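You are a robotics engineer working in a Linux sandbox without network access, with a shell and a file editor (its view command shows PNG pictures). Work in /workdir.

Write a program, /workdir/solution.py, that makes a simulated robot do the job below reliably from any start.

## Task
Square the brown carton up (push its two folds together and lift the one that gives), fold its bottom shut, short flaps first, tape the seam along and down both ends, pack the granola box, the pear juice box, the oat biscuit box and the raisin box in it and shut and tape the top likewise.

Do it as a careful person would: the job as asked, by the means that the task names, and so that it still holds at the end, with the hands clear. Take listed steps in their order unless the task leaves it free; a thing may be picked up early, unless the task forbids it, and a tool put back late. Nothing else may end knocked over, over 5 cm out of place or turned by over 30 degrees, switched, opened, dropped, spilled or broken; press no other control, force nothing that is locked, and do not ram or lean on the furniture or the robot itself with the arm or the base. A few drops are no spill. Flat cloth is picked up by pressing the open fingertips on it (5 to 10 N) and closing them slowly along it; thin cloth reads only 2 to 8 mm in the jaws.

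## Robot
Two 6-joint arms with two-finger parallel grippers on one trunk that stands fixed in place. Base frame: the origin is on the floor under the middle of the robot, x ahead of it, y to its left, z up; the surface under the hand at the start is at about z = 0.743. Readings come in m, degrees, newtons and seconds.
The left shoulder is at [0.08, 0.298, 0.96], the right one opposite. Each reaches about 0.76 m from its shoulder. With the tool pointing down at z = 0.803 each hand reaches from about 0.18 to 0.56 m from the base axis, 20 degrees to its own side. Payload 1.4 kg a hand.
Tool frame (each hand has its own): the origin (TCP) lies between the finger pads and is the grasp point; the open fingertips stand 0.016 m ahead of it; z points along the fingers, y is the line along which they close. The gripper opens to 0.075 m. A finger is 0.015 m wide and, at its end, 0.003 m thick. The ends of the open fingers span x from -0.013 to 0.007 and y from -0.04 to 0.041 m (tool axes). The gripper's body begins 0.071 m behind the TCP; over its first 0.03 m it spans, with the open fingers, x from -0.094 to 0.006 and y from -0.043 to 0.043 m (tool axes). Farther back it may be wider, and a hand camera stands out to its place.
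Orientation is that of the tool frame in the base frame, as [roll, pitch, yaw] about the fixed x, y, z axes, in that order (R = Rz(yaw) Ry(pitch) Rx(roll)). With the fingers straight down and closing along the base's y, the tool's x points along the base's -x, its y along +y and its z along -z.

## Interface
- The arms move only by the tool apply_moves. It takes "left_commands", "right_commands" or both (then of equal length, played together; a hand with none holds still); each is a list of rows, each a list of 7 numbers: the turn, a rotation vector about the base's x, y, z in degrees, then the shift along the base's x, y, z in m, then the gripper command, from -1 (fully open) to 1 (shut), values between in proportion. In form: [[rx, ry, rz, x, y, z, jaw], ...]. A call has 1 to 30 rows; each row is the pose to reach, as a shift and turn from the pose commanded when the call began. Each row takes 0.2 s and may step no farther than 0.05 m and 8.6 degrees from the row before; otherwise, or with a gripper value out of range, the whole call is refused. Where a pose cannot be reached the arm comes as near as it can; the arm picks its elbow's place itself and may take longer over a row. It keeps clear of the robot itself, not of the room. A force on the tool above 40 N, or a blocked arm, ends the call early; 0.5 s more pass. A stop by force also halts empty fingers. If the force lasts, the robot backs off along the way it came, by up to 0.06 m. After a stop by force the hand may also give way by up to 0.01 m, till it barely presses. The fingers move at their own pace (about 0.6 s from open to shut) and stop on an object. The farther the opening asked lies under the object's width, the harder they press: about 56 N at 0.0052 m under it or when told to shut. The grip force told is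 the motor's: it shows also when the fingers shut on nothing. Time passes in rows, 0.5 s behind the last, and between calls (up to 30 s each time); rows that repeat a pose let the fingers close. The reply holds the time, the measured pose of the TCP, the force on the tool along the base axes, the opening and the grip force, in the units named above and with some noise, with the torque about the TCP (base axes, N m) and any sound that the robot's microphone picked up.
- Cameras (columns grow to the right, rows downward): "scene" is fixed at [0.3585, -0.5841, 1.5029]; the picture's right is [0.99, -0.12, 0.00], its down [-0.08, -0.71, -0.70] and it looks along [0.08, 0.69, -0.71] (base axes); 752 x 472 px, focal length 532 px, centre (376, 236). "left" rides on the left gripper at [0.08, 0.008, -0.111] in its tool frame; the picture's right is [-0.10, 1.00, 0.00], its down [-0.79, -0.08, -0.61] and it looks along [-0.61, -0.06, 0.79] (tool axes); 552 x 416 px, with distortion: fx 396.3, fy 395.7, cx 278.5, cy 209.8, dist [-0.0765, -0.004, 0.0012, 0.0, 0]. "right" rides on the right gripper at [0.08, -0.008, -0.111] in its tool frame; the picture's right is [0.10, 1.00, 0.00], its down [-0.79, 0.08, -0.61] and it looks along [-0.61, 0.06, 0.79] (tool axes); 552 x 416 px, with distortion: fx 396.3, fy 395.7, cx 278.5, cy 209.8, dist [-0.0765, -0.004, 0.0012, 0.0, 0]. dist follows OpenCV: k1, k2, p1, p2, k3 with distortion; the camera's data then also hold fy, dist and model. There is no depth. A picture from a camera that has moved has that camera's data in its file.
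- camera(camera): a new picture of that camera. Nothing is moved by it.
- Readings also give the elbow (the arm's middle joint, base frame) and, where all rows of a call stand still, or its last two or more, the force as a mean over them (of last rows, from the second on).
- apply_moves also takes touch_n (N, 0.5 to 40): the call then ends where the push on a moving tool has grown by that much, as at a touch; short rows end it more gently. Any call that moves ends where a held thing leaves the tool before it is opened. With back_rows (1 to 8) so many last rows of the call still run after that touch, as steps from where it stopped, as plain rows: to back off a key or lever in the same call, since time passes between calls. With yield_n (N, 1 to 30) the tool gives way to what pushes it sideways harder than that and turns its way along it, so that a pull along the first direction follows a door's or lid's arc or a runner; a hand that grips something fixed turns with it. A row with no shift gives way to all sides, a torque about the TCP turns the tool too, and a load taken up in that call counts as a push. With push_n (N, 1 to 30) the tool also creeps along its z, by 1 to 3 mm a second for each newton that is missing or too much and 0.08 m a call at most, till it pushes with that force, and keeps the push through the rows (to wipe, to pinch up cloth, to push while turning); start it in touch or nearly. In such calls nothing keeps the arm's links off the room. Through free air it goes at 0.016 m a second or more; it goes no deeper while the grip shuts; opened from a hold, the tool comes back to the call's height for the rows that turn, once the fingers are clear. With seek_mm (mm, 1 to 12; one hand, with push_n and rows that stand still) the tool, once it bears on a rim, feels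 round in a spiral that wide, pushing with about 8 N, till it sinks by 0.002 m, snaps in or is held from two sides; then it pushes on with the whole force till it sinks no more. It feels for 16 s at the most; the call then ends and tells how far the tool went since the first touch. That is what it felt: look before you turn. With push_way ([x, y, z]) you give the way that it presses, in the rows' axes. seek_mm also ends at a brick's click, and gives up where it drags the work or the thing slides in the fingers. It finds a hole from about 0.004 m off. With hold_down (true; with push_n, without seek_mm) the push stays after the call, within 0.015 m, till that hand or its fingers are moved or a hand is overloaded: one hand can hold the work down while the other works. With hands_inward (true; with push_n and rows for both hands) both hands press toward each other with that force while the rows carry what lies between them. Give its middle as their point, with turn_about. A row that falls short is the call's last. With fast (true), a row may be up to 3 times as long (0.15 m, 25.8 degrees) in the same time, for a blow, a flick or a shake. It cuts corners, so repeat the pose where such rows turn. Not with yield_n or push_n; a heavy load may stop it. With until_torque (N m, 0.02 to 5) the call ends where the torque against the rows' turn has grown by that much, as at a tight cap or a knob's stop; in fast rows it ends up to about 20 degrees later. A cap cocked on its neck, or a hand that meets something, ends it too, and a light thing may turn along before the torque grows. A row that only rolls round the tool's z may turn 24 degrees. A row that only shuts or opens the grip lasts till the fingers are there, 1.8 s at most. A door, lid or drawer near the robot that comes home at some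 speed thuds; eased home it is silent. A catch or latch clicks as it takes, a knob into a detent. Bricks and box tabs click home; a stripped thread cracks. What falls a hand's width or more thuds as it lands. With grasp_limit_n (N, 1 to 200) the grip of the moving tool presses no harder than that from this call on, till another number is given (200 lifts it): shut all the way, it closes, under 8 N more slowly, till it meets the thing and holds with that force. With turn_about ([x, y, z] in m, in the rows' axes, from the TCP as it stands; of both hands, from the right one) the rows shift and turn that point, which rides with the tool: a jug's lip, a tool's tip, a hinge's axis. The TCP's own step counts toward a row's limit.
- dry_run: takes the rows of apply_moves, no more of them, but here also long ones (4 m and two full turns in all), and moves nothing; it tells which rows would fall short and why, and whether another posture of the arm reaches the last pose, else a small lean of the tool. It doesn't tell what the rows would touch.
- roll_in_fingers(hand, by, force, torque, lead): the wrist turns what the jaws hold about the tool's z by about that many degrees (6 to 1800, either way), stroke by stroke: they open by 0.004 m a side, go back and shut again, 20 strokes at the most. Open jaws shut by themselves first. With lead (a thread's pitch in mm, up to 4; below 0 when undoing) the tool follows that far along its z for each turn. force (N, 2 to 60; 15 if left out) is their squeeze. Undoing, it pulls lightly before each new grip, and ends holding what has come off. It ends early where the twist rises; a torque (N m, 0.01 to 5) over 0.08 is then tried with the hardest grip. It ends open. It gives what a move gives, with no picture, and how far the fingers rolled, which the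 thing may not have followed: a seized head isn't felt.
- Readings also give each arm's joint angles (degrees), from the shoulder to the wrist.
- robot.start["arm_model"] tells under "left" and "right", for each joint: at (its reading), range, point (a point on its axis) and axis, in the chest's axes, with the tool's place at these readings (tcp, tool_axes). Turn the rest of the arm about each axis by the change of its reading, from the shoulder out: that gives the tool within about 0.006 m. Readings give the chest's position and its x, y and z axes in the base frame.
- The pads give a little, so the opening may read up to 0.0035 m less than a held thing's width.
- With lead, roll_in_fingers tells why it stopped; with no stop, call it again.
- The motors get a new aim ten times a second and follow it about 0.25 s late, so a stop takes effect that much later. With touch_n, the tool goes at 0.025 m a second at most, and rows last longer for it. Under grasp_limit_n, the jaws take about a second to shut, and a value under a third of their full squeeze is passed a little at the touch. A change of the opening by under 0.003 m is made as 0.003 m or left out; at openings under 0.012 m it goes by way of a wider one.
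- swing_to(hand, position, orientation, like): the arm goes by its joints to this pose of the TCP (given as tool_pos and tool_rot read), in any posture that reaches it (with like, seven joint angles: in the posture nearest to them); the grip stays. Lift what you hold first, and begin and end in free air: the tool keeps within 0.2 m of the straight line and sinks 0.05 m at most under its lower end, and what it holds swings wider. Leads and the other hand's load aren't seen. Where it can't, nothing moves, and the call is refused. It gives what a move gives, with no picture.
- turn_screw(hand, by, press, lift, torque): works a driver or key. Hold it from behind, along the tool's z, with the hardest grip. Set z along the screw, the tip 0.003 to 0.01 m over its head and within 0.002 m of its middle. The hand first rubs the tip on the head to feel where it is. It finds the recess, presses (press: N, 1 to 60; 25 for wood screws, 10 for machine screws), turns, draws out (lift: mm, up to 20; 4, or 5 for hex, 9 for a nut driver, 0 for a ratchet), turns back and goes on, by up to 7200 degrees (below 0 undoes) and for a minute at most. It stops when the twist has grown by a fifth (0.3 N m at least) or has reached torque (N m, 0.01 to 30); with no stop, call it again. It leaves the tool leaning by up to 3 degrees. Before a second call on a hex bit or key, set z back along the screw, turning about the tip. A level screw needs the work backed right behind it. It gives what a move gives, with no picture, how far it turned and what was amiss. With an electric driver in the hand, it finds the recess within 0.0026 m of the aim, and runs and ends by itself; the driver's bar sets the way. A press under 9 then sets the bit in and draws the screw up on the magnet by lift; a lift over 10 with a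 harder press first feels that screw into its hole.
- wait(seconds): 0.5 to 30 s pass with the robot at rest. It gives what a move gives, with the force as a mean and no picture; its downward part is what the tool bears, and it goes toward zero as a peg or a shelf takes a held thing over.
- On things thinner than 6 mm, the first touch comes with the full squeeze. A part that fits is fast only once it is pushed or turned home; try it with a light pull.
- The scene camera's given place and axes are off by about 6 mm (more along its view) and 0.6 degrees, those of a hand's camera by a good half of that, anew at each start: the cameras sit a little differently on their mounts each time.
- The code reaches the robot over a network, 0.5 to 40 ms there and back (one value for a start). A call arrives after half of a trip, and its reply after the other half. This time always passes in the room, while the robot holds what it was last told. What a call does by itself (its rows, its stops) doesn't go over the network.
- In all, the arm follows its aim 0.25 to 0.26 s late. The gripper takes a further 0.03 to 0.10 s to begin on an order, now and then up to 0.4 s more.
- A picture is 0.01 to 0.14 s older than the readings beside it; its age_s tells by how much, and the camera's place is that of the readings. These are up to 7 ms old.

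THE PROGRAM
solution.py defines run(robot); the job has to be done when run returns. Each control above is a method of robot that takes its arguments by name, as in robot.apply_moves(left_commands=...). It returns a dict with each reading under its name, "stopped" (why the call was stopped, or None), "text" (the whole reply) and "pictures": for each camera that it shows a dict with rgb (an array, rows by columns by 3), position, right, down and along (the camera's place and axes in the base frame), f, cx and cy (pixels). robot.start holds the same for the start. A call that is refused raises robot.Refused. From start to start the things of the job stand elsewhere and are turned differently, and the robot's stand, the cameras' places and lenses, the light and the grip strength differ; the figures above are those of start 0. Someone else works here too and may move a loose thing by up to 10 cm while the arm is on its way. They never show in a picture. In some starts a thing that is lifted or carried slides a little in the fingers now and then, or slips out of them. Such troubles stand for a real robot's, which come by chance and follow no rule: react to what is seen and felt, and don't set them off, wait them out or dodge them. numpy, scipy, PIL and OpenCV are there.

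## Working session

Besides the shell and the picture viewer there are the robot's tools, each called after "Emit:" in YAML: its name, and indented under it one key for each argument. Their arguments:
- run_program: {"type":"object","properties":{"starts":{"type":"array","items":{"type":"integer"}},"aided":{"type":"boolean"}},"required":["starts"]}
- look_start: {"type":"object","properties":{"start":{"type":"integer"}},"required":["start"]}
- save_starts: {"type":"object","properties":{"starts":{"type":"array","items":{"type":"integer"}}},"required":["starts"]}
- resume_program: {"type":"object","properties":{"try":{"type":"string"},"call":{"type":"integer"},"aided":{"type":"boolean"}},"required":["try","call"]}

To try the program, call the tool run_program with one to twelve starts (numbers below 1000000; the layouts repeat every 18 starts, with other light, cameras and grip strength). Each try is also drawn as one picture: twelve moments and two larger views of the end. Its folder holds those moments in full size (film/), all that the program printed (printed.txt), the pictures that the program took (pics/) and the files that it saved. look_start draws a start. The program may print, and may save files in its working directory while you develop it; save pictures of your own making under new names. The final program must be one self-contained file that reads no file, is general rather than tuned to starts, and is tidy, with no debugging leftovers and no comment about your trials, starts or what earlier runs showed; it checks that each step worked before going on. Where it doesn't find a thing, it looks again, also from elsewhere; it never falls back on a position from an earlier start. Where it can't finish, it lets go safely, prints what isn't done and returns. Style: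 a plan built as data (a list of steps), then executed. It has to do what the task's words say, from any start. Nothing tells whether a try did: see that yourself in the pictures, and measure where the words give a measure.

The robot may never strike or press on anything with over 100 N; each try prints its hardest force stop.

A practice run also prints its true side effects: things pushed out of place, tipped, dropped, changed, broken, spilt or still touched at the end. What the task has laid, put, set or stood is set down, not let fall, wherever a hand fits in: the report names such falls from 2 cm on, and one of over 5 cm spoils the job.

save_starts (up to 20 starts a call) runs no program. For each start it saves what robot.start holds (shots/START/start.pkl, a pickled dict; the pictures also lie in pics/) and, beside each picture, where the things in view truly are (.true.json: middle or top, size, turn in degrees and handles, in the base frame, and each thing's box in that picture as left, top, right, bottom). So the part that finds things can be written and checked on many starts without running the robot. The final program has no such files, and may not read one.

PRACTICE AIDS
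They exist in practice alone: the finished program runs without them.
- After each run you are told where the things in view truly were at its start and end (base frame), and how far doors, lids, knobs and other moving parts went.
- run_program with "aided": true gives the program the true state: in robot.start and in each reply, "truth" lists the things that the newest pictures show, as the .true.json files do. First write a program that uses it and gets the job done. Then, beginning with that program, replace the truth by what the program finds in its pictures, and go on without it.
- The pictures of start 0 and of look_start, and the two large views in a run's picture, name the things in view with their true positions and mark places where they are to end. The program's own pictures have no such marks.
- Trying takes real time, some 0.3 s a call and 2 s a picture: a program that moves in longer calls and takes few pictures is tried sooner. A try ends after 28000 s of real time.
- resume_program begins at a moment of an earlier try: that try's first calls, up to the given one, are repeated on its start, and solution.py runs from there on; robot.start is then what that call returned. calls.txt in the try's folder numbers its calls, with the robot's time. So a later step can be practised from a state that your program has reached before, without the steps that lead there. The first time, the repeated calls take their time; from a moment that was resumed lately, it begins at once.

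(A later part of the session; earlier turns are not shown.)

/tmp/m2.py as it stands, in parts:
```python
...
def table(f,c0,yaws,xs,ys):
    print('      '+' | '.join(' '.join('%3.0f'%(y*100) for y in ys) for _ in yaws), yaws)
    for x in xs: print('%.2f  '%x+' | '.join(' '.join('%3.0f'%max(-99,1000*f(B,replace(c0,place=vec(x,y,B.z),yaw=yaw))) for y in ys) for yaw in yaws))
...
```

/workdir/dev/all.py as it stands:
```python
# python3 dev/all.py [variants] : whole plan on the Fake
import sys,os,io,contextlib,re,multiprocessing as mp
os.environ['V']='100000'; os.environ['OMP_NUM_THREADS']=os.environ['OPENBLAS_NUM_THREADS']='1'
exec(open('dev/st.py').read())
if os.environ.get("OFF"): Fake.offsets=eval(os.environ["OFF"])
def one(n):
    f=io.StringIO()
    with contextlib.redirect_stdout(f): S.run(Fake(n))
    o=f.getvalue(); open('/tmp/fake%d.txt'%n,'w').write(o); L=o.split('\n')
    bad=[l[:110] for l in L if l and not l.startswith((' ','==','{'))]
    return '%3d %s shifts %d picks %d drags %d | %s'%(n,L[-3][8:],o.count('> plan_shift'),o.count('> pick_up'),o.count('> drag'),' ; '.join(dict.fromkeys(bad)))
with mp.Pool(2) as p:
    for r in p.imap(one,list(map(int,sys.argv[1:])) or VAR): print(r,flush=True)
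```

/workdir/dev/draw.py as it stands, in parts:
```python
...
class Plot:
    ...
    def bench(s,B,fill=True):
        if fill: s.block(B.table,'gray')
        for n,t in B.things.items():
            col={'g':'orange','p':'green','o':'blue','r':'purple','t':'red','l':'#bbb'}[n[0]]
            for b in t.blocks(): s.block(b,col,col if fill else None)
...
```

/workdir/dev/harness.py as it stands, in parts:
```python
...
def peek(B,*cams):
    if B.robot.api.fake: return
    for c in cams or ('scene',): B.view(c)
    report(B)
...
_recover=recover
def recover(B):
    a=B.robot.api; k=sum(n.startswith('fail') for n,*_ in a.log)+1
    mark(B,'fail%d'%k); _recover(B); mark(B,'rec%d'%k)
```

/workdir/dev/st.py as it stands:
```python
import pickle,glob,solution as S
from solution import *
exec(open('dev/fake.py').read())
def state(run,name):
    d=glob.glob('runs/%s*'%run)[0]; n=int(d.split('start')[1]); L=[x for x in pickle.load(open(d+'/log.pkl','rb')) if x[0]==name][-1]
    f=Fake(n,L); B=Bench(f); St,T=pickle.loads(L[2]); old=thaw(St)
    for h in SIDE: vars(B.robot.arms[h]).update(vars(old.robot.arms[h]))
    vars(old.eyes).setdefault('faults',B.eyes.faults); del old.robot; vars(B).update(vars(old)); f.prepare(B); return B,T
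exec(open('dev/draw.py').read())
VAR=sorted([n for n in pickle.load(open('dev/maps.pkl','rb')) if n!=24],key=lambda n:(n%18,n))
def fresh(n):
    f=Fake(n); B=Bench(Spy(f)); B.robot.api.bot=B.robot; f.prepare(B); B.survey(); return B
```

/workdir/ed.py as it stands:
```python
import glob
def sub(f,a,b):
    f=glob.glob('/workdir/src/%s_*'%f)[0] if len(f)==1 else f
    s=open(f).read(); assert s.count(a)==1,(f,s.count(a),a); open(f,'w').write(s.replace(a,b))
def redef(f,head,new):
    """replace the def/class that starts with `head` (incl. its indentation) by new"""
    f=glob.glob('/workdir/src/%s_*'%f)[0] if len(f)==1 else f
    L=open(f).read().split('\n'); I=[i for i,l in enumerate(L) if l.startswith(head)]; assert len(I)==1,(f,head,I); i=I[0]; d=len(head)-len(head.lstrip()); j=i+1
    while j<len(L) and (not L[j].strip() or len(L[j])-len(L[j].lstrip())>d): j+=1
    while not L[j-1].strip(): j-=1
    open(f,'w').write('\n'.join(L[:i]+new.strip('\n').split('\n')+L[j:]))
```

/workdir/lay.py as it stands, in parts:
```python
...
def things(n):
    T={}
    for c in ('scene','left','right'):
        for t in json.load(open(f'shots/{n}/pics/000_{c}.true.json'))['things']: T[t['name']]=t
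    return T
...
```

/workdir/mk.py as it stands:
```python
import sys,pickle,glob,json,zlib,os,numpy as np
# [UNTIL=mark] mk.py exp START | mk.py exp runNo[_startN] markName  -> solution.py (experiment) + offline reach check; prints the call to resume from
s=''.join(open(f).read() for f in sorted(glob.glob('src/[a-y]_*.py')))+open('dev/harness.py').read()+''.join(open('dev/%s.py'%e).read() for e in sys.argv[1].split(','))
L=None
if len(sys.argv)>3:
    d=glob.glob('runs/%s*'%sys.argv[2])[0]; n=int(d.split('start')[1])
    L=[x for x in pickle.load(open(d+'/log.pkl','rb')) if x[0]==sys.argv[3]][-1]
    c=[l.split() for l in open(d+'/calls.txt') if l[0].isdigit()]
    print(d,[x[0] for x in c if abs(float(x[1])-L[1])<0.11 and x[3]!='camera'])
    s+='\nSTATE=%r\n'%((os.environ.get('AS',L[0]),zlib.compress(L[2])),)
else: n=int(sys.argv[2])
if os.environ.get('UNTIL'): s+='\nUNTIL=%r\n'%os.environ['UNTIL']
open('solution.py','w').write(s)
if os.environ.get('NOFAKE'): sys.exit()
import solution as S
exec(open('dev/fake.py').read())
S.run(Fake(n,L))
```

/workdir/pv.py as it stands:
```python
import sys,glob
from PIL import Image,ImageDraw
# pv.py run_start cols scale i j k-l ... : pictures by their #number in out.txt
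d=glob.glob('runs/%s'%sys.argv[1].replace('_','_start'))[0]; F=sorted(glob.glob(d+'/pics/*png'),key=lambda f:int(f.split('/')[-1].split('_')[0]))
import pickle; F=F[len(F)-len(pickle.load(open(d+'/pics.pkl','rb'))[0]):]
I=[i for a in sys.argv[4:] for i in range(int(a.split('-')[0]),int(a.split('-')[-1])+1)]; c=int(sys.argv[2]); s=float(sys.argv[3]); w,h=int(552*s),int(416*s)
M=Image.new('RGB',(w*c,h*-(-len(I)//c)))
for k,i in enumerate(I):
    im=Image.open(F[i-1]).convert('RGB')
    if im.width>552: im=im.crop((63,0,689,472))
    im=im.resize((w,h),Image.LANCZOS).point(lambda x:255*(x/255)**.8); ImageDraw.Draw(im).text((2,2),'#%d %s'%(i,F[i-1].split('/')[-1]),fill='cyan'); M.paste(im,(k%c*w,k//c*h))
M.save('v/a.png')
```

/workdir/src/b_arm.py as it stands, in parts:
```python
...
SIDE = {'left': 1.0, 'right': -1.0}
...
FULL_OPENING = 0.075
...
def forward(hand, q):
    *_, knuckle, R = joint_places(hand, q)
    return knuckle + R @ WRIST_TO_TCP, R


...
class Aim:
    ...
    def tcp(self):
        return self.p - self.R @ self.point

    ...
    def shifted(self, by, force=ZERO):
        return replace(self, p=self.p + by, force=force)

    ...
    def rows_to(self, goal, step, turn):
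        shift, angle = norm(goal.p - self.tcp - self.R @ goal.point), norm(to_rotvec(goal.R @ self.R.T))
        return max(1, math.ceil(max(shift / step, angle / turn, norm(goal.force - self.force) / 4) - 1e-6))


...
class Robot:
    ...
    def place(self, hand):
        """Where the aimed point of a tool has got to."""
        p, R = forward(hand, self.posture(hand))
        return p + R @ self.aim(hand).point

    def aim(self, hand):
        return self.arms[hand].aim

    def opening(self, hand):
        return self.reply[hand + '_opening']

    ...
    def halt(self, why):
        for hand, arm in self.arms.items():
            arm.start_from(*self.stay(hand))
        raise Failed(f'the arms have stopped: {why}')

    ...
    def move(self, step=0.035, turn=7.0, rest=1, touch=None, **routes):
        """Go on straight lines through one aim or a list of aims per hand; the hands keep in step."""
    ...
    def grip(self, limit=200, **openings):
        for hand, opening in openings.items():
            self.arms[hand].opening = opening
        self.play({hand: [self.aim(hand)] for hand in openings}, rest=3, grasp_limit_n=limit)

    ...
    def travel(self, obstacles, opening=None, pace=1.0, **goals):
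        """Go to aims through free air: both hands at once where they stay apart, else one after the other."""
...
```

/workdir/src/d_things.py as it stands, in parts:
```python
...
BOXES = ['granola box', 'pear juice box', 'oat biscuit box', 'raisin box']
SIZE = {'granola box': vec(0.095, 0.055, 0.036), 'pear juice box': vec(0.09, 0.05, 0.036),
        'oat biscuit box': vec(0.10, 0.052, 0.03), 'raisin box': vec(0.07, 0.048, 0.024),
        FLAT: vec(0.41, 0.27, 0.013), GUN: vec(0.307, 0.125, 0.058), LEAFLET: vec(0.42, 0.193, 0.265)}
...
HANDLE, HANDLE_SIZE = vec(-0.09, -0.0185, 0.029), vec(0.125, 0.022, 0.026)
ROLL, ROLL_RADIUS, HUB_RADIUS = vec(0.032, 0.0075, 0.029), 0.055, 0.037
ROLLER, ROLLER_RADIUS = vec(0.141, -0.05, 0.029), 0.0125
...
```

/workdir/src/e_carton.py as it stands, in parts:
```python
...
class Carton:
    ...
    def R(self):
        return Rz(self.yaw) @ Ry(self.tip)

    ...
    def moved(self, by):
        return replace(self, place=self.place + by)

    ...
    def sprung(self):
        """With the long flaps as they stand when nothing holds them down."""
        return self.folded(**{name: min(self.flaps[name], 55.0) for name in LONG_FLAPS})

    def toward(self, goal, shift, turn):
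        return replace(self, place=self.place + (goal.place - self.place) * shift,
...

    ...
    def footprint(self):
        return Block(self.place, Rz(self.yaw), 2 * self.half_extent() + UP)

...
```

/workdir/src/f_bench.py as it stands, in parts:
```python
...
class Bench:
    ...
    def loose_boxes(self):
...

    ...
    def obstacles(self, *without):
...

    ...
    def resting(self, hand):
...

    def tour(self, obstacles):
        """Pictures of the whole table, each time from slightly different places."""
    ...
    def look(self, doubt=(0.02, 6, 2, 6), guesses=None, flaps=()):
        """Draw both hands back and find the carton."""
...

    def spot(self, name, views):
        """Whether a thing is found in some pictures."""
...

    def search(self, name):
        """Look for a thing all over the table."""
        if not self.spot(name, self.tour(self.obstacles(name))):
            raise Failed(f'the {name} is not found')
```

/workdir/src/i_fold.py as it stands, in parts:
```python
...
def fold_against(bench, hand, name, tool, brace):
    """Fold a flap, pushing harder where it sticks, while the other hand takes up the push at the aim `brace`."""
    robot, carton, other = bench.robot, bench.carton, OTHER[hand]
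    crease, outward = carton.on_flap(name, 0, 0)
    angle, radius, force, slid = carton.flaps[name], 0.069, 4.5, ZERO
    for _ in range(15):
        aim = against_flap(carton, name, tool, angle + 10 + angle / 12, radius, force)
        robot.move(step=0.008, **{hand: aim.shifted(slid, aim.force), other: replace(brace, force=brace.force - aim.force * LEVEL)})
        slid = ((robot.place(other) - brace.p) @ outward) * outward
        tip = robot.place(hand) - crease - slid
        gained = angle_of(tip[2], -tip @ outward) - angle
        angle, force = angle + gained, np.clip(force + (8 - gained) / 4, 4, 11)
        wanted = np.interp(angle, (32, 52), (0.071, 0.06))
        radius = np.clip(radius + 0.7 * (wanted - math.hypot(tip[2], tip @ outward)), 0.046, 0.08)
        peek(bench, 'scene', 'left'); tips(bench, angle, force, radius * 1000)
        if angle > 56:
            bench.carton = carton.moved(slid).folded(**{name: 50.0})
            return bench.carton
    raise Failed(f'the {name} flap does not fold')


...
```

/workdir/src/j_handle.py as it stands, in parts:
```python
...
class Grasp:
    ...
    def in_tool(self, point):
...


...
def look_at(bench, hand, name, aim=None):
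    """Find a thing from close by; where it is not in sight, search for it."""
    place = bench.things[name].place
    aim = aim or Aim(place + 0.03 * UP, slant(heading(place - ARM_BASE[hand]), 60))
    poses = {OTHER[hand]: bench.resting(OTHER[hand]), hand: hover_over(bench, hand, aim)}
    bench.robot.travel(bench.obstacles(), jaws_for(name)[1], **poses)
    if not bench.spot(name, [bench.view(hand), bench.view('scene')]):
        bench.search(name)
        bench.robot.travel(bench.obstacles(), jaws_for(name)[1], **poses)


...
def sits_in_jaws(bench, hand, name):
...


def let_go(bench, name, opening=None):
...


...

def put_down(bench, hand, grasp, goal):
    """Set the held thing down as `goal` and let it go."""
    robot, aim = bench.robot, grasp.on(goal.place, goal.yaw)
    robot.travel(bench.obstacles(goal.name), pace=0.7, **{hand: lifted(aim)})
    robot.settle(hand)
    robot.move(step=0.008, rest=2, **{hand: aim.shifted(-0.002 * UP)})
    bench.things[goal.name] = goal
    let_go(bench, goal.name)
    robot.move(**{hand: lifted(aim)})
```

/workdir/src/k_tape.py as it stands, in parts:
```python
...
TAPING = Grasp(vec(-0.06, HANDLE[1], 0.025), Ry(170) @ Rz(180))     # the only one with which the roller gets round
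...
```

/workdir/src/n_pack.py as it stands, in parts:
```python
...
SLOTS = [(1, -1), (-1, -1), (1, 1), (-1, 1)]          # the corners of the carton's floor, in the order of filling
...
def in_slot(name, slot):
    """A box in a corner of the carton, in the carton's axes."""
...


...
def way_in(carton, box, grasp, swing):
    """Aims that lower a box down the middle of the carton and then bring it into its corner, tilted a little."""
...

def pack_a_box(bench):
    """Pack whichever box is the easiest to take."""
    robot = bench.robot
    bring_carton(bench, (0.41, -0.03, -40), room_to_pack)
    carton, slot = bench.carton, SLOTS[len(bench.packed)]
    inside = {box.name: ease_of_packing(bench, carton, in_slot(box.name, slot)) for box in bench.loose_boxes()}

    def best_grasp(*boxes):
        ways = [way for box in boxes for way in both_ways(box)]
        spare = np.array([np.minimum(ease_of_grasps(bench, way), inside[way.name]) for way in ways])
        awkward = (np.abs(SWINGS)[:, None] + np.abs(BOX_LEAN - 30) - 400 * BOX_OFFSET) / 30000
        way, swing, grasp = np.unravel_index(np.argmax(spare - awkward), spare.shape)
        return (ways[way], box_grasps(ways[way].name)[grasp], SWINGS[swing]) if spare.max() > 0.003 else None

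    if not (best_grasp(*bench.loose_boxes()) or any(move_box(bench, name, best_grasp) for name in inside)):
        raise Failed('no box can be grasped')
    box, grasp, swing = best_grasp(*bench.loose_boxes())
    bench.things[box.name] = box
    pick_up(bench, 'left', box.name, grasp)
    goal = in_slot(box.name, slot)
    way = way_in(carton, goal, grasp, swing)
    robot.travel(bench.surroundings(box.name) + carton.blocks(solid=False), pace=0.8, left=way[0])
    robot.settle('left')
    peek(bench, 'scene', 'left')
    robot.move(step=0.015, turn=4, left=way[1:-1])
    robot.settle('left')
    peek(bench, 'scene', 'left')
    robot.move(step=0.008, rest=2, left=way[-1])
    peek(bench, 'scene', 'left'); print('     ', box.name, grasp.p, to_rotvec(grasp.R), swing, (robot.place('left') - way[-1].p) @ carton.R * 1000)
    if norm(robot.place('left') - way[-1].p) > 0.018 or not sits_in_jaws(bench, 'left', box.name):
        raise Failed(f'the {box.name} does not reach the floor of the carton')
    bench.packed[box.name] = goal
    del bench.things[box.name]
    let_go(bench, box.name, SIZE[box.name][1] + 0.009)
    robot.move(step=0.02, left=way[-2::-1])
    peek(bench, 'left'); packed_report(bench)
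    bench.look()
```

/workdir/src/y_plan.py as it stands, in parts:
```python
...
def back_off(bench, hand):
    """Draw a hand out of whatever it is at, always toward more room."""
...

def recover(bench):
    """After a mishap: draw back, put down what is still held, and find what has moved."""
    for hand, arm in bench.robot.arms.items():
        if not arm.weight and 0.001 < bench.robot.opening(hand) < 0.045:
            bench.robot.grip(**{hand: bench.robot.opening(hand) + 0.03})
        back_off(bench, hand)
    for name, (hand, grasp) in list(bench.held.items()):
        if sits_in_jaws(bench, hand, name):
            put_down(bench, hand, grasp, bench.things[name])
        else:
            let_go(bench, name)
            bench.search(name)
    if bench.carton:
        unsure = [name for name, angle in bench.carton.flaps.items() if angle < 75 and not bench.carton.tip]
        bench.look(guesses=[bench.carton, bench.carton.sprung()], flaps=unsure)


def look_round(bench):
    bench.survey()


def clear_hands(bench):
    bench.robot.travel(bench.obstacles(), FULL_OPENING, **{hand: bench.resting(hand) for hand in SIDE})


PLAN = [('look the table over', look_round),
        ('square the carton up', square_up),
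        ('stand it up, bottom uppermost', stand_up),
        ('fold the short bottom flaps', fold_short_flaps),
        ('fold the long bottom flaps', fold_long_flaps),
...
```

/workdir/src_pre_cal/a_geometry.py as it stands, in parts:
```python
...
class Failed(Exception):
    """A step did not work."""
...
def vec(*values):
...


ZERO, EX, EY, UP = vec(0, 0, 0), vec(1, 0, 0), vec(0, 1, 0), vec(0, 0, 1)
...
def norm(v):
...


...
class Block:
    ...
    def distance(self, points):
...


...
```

```bash
cd /workdir && cat > /tmp/t1.py <<'E'
exec(open('dev/st.py').read())
for run,m in (('092_start16','fail1'),('093_start19','fail2')):
    B,T=state(run,m)
    a=B.robot.arms['right']; p,R=forward('right',a.q)
    print(run,'q',a.q.round(),'tcp',p.round(3),'z',R[:,2].round(2),'x',R[:,0].round(2),'roller',(p+R@TAPING.in_tool(ROLLER)).round(3),'roll',(p+R@TAPING.in_tool(ROLL)).round(3),'butt',(p+R@TAPING.in_tool(HANDLE-0.063*EX)).round(3),B.z)
E
python3 /tmp/t1.py; grep -n -E "^(4[0-9][0-9]|[0-9]+) +(49[0-9]|50[0-3])\." runs/092_start16/calls.txt | cut -c1-200; grep -n -E "^[0-9]+ +(59[3-9]|60[0-7])\." runs/093_start19/calls.txt | cut -c1-200
```

```text
092_start16 q [-38.  22. 106.  32.  -2.  97.] tcp [ 0.436 -0.535  0.885] z [ 0.3  -0.2  -0.93] x [0.69 0.72 0.07] roller [ 0.604 -0.419  0.881] roll [ 0.486 -0.454  0.871] butt [ 0.367 -0.596  0.897] 0.7360240494506747
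093_start19 q [-74.  39.  83.  50. -13. 104.] tcp [ 0.262 -0.729  0.861] z [ 0.25 -0.06 -0.97] x [0.97 0.06 0.24] roller [ 0.464 -0.75   0.881] roll [ 0.353 -0.698  0.869] butt [ 0.169 -0.732  0.858] 0.7428059796759148
346:346 491.0 s apply_moves
347:347 498.5 s apply_moves
348:348 501.5 s apply_moves
349:349 502.3 s swing_to
350:350 503.0 s swing_to
435:435 599.3 s apply_moves
436:436 605.4 s apply_moves
437:437 606.1 s swing_to
438:438 606.8 s swing_to
```

```bash
cd /workdir && grep -B1 "packed:" runs/093_start19/out.txt | cut -c1-220;  grep -B1 "packed:" runs/093_start4/out.txt | grep peek | cut -c1-20
```

```text
   peek#338 t=1104 | err [ 1.  8. -2.] 0 wall 89.9 bb=90 fb=90 lb=90 rb=90
     packed: rais [ 37. -35. -32.] yaw -1 tilt 5 |
--
   peek#352 t=1152 | err [ 7. -2. -2.] 1 wall 89.9 bb=90 fb=90 lb=90 rb=90
     packed: gran [-37. -55. -26.] yaw 0 tilt 0 |
--
   peek#366 t=1193 | err [-3.  0. -2.] 1 wall 89.9 bb=90 fb=90 lb=90 rb=90
     packed: rais [ 38. -25. -33.] yaw 1 tilt 5 | oat  [ 38.  66. -29.] yaw -0 tilt 0 |
--
   peek#384 t=1256 | err [-0. -3. -2.] -0 wall 89.9 rb=90
     packed: pear [-35.  60. -26.] yaw 0 tilt 0 |
   peek#182 t=655 | 
   peek#213 t=770 | 
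   peek#231 t=831 | 
   peek#274 t=954 | 
```

```bash
cd /workdir && python3 pv.py 093_19 4 0.7 338 339 340 341 384 385 386 387
```

```text
(no output)
```

View /workdir/v/a.png

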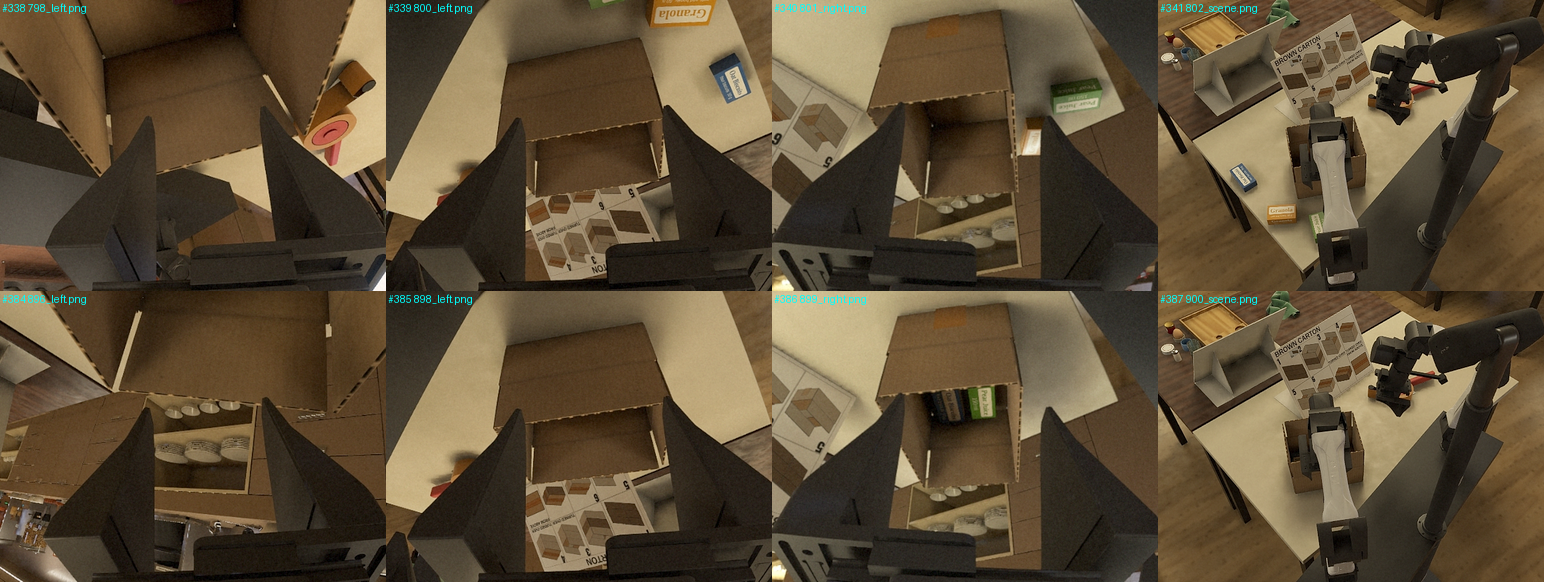

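```bash
cd /workdir && grep -h -E "^      (gran|pear|oat|rais)" runs/09[23]*/out.txt | sed -E 's/.*\] (-?[0-9]+ \[.*)/\1/' | tr '\n' ' '; echo; cat src/a_geometry.py | sed -n 1,30p;  sed -n '/^class Block/,$p' src/a_geometry.py; cat dev/fake.py
```

```text
-12 [2.013 1.595 2.868] -12 [-1.126  0.337  2.935] -12 [-1.602 -0.034  0.066] -12 [-0.949 -2.236  0.237] -12 [-0.445  0.69   1.575] -12 [ 0.423 -0.867  4.546] -12 [ 2.187 -2.159  8.249] -12 [2.547 1.024 2.368] -12 [-1.448  1.519 -1.602] -12 [-1.385  0.481 -2.488] -12 [-0.914  0.378 -2.841] -12 [-0.099  0.141 -0.645] -12 [-0.401  0.831  0.621] -12 [ 0.429 -1.712  2.028] -12 [-0.079 -1.638 -2.51 ] -12 [ 0.091 -3.428  2.963] -12 [-0.829  0.894  1.694] -12 [-2.188 -0.041 -2.481] -12 [5.648 0.245 6.92 ] -12 [-1.156 -2.373  2.402] -12 [4.331 0.652 2.888] -12 [-1.864 -1.311 -1.546] -12 [ 0.116  0.406 -1.805] -12 [ 0.418 -1.181  3.15 ] -12 [-7.87  -0.08  -9.333] -12 [-3.716  0.186 -1.789] -12 [-1.556 -0.34  -1.153] -12 [-0.539 -0.003 -1.646] -12 [-0.833  0.857 -1.265] -12 [-0.24  -1.355 -2.135] -12 [-0.482  1.003 -0.567] -12 [-0.479 -0.65   0.217] -12 [-1.6   -1.977 -1.315] -12 [-3.125  0.204 -3.269] 
import contextlib
import copy
import functools
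import itertools
import math
import re
from dataclasses import dataclass, field, replace

import cv2
import numpy as np
from scipy import linalg, optimize
from scipy.spatial.transform import Rotation


class Failed(Exception):
    """A step did not work."""


# ---------------------------------------------------------------- geometry
# Lengths are in metres, angles in degrees. Most functions also take whole arrays of candidates.

def vec(*values):
    return np.stack(np.broadcast_arrays(*values), axis=-1).astype(float)


ZERO, EX, EY, UP = vec(0, 0, 0), vec(1, 0, 0), vec(0, 1, 0), vec(0, 0, 1)
LEVEL = EX + EY


def norm(v):
class Block:
    """A cuboid: its middle, its axes and its edge lengths."""
    centre: np.ndarray
    R: np.ndarray
    size: np.ndarray
    touchable: bool = False       # whether the fingers are meant to come right up to it

    def distance(self, points):
        d = np.abs((points - self.centre) @ self.R) - self.size / 2
        return norm(np.maximum(d, 0)) + np.minimum(d.max(axis=-1), 0)


def distance_to(blocks, points):
    return np.min([block.distance(points) for block in blocks], axis=0, initial=1.0)

class Fake:
    Refused=KeyError; offsets=[[0]*6]*2
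    def __init__(s,n,L=None):
        s.n=n; s.L=L; s.d=pickle.load(open(f'shots/{n if n<108 else n%18}/start.pkl','rb')); s.d['text']='time_s\nheard: rip'
        if L: s.d=dict(pickle.loads(L[2])[0]['robot']['reply'],pictures=s.d['pictures'],text='time_s\nheard: rip')
        s.start=dict(s.d)
    def prepare(s,B):
        s.B=B
        def survey():
            th,tab,_=pickle.load(open('dev/maps.pkl','rb'))[s.n]; B.table=S.Block(**tab); B.things={k:S.Thing(k,*v) for k,v in th.items()}
            f=B.things.pop(S.FLAT); B.z=f.place[2]; B.carton=B.last_seen=S.Carton(f.place,S.wrap(f.yaw+90)); B.gun_home=B.things.get(S.GUN)
            for a,o in zip(B.robot.arms.values(),s.offsets): a.offsets=S.vec(*o); a.start_from(a.command.p,a.command.R)
            B.look()
        B.survey=survey; S.check_tape=lambda b: b.look(); S.Roller.sight=lambda r: r.bench.robot.move(right=r.at(*S.IN_SIGHT))
        B.spot=lambda *a: True; B.view=lambda *a: None
    def apply_moves(s,**k):
        for h in S.SIDE:
            if h+'_commands' in k:
                a=s.B.robot.arms[h]; p,R=S.forward(h,a.q-S.misreading(h,a.q,a.offsets)); s.d[h+'_tool_pos']=p; s.d[h+'_tool_rot']=S.Rotation.from_matrix(R).as_euler('xyz',degrees=True); p=S.forward(h,a.q)[0]
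                w=[0.0217 if n==S.GUN else S.SIZE[n][1]-0.003 for n,t in s.B.things.items() if t.blocks()[0].distance(p)<0.005]
                s.d[h+'_opening']=a.opening or (s.d[h+'_opening'] if a.weight else w[0] if w else 0.0027); n=len(k[h+'_commands'])
        s.d['time_s']=round(s.d['time_s']+0.2*n+0.5,1)
        return dict(s.d)
    def camera(s,**k): return dict(s.d)
    wait=swing_to=camera
```

```bash
cd /workdir && python3 - <<'E'
exec(open('ed.py').read())
sub('j','''def put_down(''','''def lower(robot, hand, down):
    """Lower a held thing toward an aim until something bears it."""
    above = robot.aim(hand)
    for share in np.linspace(0, 1, above.rows_to(down, 0.013, 90) + 1)[1:]:
        robot.move(step=0.007, **{hand: above.toward(down, share)})
        if (robot.place(hand) - robot.aim(hand).p)[2] > 0.012:
            return


def put_down(''')
sub('n','''    peek(bench, 'scene', 'left')
    robot.move(step=0.008, rest=2, left=way[-1])
''','''    lower(robot, 'left', way[-1])
''')
sub('n','''    if norm(robot.place('left') - way[-1].p) > 0.018 or not sits_in_jaws(bench, 'left', box.name):
        raise Failed(f'the {box.name} does not reach the floor of the carton')
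    bench.packed[box.name] = goal
    del bench.things[box.name]
    let_go(bench, box.name, SIZE[box.name][1] + 0.009)
''','''    if norm(robot.place('left') - robot.aim('left').p) > 0.03:
        raise Failed(f'the {box.name} does not get down into the carton')
    let_go(bench, box.name, SIZE[box.name][1] + 0.009)
    note_packed(bench, box.name)
''')
sub('n','''    goal = in_slot(box.name, slot)
    way = way_in(carton, goal, grasp, swing)
''','''    way = way_in(carton, in_slot(box.name, slot), grasp, swing)
''')
sub('n','''def pack_a_box(bench):
    """Pack whichever box is the easiest to take."""
    robot = bench.robot
''','''def note_packed(bench, name):
    bench.packed[name] = in_slot(name, SLOTS[len(bench.packed)])
    del bench.things[name]


def pack_a_box(bench):
    """Pack whichever box is the easiest to take."""
    robot = bench.robot
    if not bench.loose_boxes():
        return
''')
redef('y','def recover(','''def recover(bench):
    """After a mishap: draw back, put down what is still held, and find what has moved."""
    robot, carton = bench.robot, bench.carton
    over_opening = carton and carton.based and not carton.tip and carton.footprint().distance(robot.place('left')) < 0.03
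    for hand, arm in robot.arms.items():
        if not arm.weight and 0.001 < robot.opening(hand) < 0.045:
            robot.grip(**{hand: robot.opening(hand) + 0.03})
        back_off(bench, hand)
    for name, (hand, grasp) in list(bench.held.items()):
        if robot.opening(hand) > 0.015:
            put_down(bench, hand, grasp, bench.things[name])
        else:
            let_go(bench, name)
            if not bench.search(name) and name in BOXES and over_opening:
                note_packed(bench, name)
    if carton:
        unsure = [name for name, angle in carton.flaps.items() if angle < 75 and not carton.tip]
        bench.look(guesses=[carton, carton.sprung()], flaps=unsure)
''')
redef('y','def clear_hands(','''def clear_hands(bench):
    robot = bench.robot
    for name, (hand, _) in list(bench.held.items()):
        lower(robot, hand, robot.aim(hand).shifted((bench.z + 0.02 - robot.aim(hand).tcp[2]) * UP))
        let_go(bench, name)
        back_off(bench, hand)
    robot.travel(bench.obstacles(), FULL_OPENING, **{hand: bench.resting(hand) for hand in SIDE})
''')
redef('f','    def search(','''    def search(self, name):
        """Whether a thing is found anywhere on the table."""
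        return self.spot(name, self.tour(self.obstacles(name)))
''')
sub('j','''        bench.search(name)
''','''        if not bench.search(name):
            raise Failed(f'the {name} is not found')
''')
E
tail -5 src/f_bench.py; cat > dev/r1.py <<'E'

_lower=lower; _n=[0]
def lower(robot,hand,down):
    _n[0]+=1
    if _n[0]==1 and not robot.api.fake:
        robot.move(step=0.01,left=robot.aim('left').shifted(_B.carton.R@vec(-0.03,0.0,0.02)))
        robot.grip(left=0.07); robot.grip(12,left=0.0); robot.halt('test drop')
    _lower(robot,hand,down); print('     lowered to',((robot.place(hand)-down.p)*1000).round(),'lag',((robot.place(hand)-robot.aim(hand).p)*1000).round())
E
UNTIL=pack4 python3 mk.py r1 093_start3 flip
```

```text
        return thing is not None

    def search(self, name):
        """Whether a thing is found anywhere on the table."""
        return self.spot(name, self.tour(self.obstacles(name)))
runs/093_start3 ['494']
kinematics ok, cpu 16
```

Emit:
resume_program:
  try: "093_start3"
  call: 494
  aided: true

```text
start 3: the program ran to its end; ended at 1118 s after 195 calls; force stops 0; side effects: bp juice was dropped, not set down; pear juice box was let fall 6 cm into its place; picture: runs/097_start3/film.png
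truly, at the start (base frame, m): brown carton middle [0.467, -0.284, 0.746], turned -100.0 degrees; granola box middle [0.412, -0.008, 0.762], turned 172.0 degrees; brown carton inside top [0.423, -0.276, 0.832], turned -100.0 degrees; pear juice box middle [0.474, 0.119, 0.762], turned -103.0 degrees; oat biscuit box middle [0.646, -0.093, 0.759], turned 170.0 degrees; raisin box middle [0.539, -0.097, 0.756], turned -91.0 degrees; brown carton left bottom flap middle [0.384, -0.234, 0.753], turned to 0.0 degrees (shut 90.0, open 0.0); brown carton front bottom flap middle [0.374, -0.268, 0.746], turned to 0.0 degrees (shut 90.0, open 0.0); brown carton left wall middle [0.473, -0.249, 0.753], turned to 2.0 degrees (shut 90.0, open 0.0); brown carton back bottom flap middle [0.345, -0.435, 0.755], turned to 0.0 degrees (shut 90.0, open 0.0); brown carton right bottom flap middle [0.343, -0.471, 0.749], turned to -0.0 degrees (shut 90.0, open 0.0); brown carton back wall middle [0.438, -0.451, 0.755], turned to 178.0 degrees (shut 90.0, open 0.0); brown carton left top flap middle [0.561, -0.265, 0.753], turned to 0.0 degrees (shut 90.0, open 0.0); brown carton front top flap middle [0.559, -0.3, 0.746], turned to 0.0 degrees (shut 90.0, open 0.0); brown carton right wall middle [0.431, -0.486, 0.749], turned to 2.0 degrees (shut 90.0, open 0.0); brown carton back top flap middle [0.53, -0.468, 0.755], turned to 0.0 degrees (shut 90.0, open 0.0)
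truly, at the end (base frame, m): brown carton middle [0.44, -0.123, 0.796], turned -128.0 degrees; granola box middle [0.441, -0.048, 0.769], turned 53.0 degrees; oat biscuit box middle [0.386, -0.001, 0.766], turned -128.0 degrees; raisin box middle [0.311, -0.074, 0.775], turned -99.0 degrees; brown carton right top flap middle [0.297, -0.164, 0.886], turned to 1.4 degrees (shut 90.0, open 0.0); brown carton back top flap middle [0.303, -0.015, 0.89], turned to 0.1 degrees (shut 90.0, open 0.0); brown carton right wall middle [0.296, -0.165, 0.796], turned to 89.9 degrees (shut 90.0, open 0.0); brown carton front top flap middle [0.439, -0.122, 0.89], turned to 1.0 degrees (shut 90.0, open 0.0); brown carton back wall middle [0.303, -0.015, 0.796], turned to 90.1 degrees (shut 90.0, open 0.0); brown carton right bottom flap middle [0.323, -0.131, 0.749], turned to 89.7 degrees (shut 90.0, open 0.0); brown carton left top flap middle [0.448, 0.028, 0.886], turned to -1.5 degrees (shut 90.0, open 0.0); brown carton back bottom flap middle [0.337, -0.042, 0.746], turned to 90.0 degrees (shut 90.0, open 0.0); brown carton front bottom flap middle [0.406, -0.096, 0.746], turned to 90.0 degrees (shut 90.0, open 0.0); brown carton left wall middle [0.447, 0.027, 0.796], turned to 89.9 degrees (shut 90.0, open 0.0); brown carton left bottom flap middle [0.42, -0.007, 0.749], turned to 89.7 degrees (shut 90.0, open 0.0)
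truly, parts that move: brown carton left bottom flap turns from 90 (shut) to 0 (open) degrees: 0 at the start, -0.9 to 106.3 on the way, 89.7 at the end; brown carton front bottom flap turns from 90 (shut) to 0 (open) degrees: 0 at the start, -3.7 to 90.3 on the way, 90 at the end; brown carton left wall turns from 90 (shut) to 0 (open) degrees: 2 at the start, 2 to 89.9 on the way, 89.9 at the end; brown carton back bottom flap turns from 90 (shut) to 0 (open) degrees: 0 at the start, -3.8 to 90.3 on the way, 90 at the end; brown carton right bottom flap turns from 90 (shut) to 0 (open) degrees: -0 at the start, -0 to 108.3 on the way, 89.7 at the end; brown carton back wall turns from 90 (shut) to 0 (open) degrees: 178 at the start, 90.1 to 178 on the way, 90.1 at the end; brown carton left top flap turns from 90 (shut) to 0 (open) degrees: 0 at the start, -1.6 to 0 on the way, -1.5 at the end; brown carton front top flap turns from 90 (shut) to 0 (open) degrees: 0 at the start, -7.3 to 6.3 on the way, 1 at the end
```

```bash
cd /workdir && grep -v -E "lag \[|spot True|peek" runs/097*/out.txt | cut -c1-150; grep lowered runs/097*/out.txt
```

```text
  > choose_station (0.44 -0.08 -0) -> (0.38 -0.07 -40) spare 0.010 
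  > plan_shift (0.44 -0.08 -0) -> (0.38 -0.07 -40)
   see#3 t=848 [ 0.374 -0.07 ] yaw -39 skew -0 n3 f0 l-1 r2 sup 0.59/160 | err [ 2. -0. -2.] -0 wall 89.9 bb=90 fb=90 lb=90 rb=90
  > pick_up pear juice box (0.48 0.12 255) off 0.015 dip 55
   locate pear juice box 7 0.85 23
   locate pear juice box 7 0.96 12
pack a box: the arms have stopped: test drop
== mark fail1 884.8 cpu 12
   locate pear juice box 1 0.19 17
   spot False pear 137,233,19 | z -9
   see#30 t=922 [ 0.373 -0.071] yaw -40 skew 0 n1 f0 l-0 r2 sup 0.58/164 | err [ 2. -1. -2.] -0 wall 89.9 bb=90 fb=90 lb=90
== mark rec1 922.5 cpu 15
  > choose_station (0.37 -0.07 -40) -> (0.37 -0.07 -40) spare 0.017 
  > pick_up raisin box (0.57 0.15 44) off 0.015 dip 60
   locate raisin box 1 0.0 0
   spot False rais 12,3,1 | z -9
   locate raisin box 7 0.8 61
   locate raisin box 1 0.0 0
   spot False rais 11,-3,1 | z -9
      raisin box [0.015 0.    0.021] [  0. 150.   0.] -12 [-0.051 -0.514 31.769]
     packed:
   see#60 t=1004 [ 0.375 -0.072] yaw -39 skew 0 n2 f0 l-1 r2 sup 0.57/155 | err [ 3.  0. -2.] -0 wall 89.9 bb=90 fb=90 lb=90 rb=90
== mark pack1 1004.1 cpu 18
  > choose_station (0.37 -0.07 -39) -> (0.37 -0.07 -39) spare 0.016 
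  > pick_up granola box (0.40 0.17 249) off 0.000 dip 65
   locate granola box 7 0.81 24
   locate granola box 13 0.92 17
      granola box [0.    0.    0.028] [  0. 155.   0.] -12 [-0.695 -0.799 -1.514]
     packed: rais [-46. -43. -19.] yaw 30 tilt 90 | gran [ 32.  59. -25.] yaw -0 tilt 0 |
   see#72 t=1049 [ 0.375 -0.071] yaw -39 skew 0 n4 f0 l-1 r2 sup 0.55/147 | err [ 2. -0. -2.] -0 wall 89.9 bb=90 fb=90 lb=90 rb=90
== mark pack2 1048.7 cpu 20
  > choose_station (0.37 -0.07 -39) -> (0.37 -0.07 -39) spare 0.013 
  > pick_up oat biscuit box (0.69 0.09 -23) off 0.000 dip 45
   locate oat biscuit box 7 0.93 21
   locate oat biscuit box 13 0.95 16
  > put_down (0.47 0.19 -15)
  > pick_up oat biscuit box (0.47 0.19 -15) off 0.015 dip 55
   locate oat biscuit box 7 0.92 30
   locate oat biscuit box 13 0.92 17
      oat biscuit box [0.015 0.    0.022] [  0. 145.   0.] -12 [-1.07  -2.022 -0.392]
     packed: rais [-48. -42. -19.] yaw 30 tilt 90 | gran [ 37.  60. -25.] yaw 2 tilt 0 | oat  [-35.  62. -28.] yaw 1 tilt 0 |
   see#88 t=1118 [ 0.373 -0.07 ] yaw -39 skew -0 n2 f0 l-2 r2 sup 0.55/146 | err [ 1. -1. -2.] -0 wall 89.9 bb=90 fb=90 lb=90 rb=90
== mark pack3 1117.6 cpu 21
== mark pack4 1117.6 cpu 21
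== mark end 1117.6 cpu 21
     lowered to [-0. -0. 32.] lag [-1. -1. 19.]
     lowered to [-1. -0. -2.] lag [-1. -0. -2.]
     lowered to [-2. -1. -0.] lag [-2. -1. -0.]
```

```bash
cd /workdir; NOFAKE=1 python3 mk.py p 0 && (timeout 1500 python3 dev/all.py 92 7 25 10 13 15 106 89 11 21 > /tmp/all.txt 2>&1; cat /tmp/all.txt)
```

```text
 92 end 1039.4 cpu 26 shifts 6 picks 11 drags 2 | 
  7 end 1044.5 cpu 35 shifts 7 picks 10 drags 2 | 
 25 end 963.0 cpu 28 shifts 7 picks 9 drags 1 | 
 10 end 906.7 cpu 29 shifts 6 picks 7 drags 0 | 
 13 end 934.5 cpu 23 shifts 6 picks 9 drags 0 | 
 15 end 1202.2 cpu 47 shifts 7 picks 14 drags 5 | 
106 end 925.2 cpu 22 shifts 6 picks 9 drags 0 | 
 89 end 1027.0 cpu 42 shifts 7 picks 11 drags 1 | 
 11 end 1152.5 cpu 129 shifts 10 picks 11 drags 2 | 
 21 end 1019.0 cpu 29 shifts 7 picks 11 drags 1 | 
```

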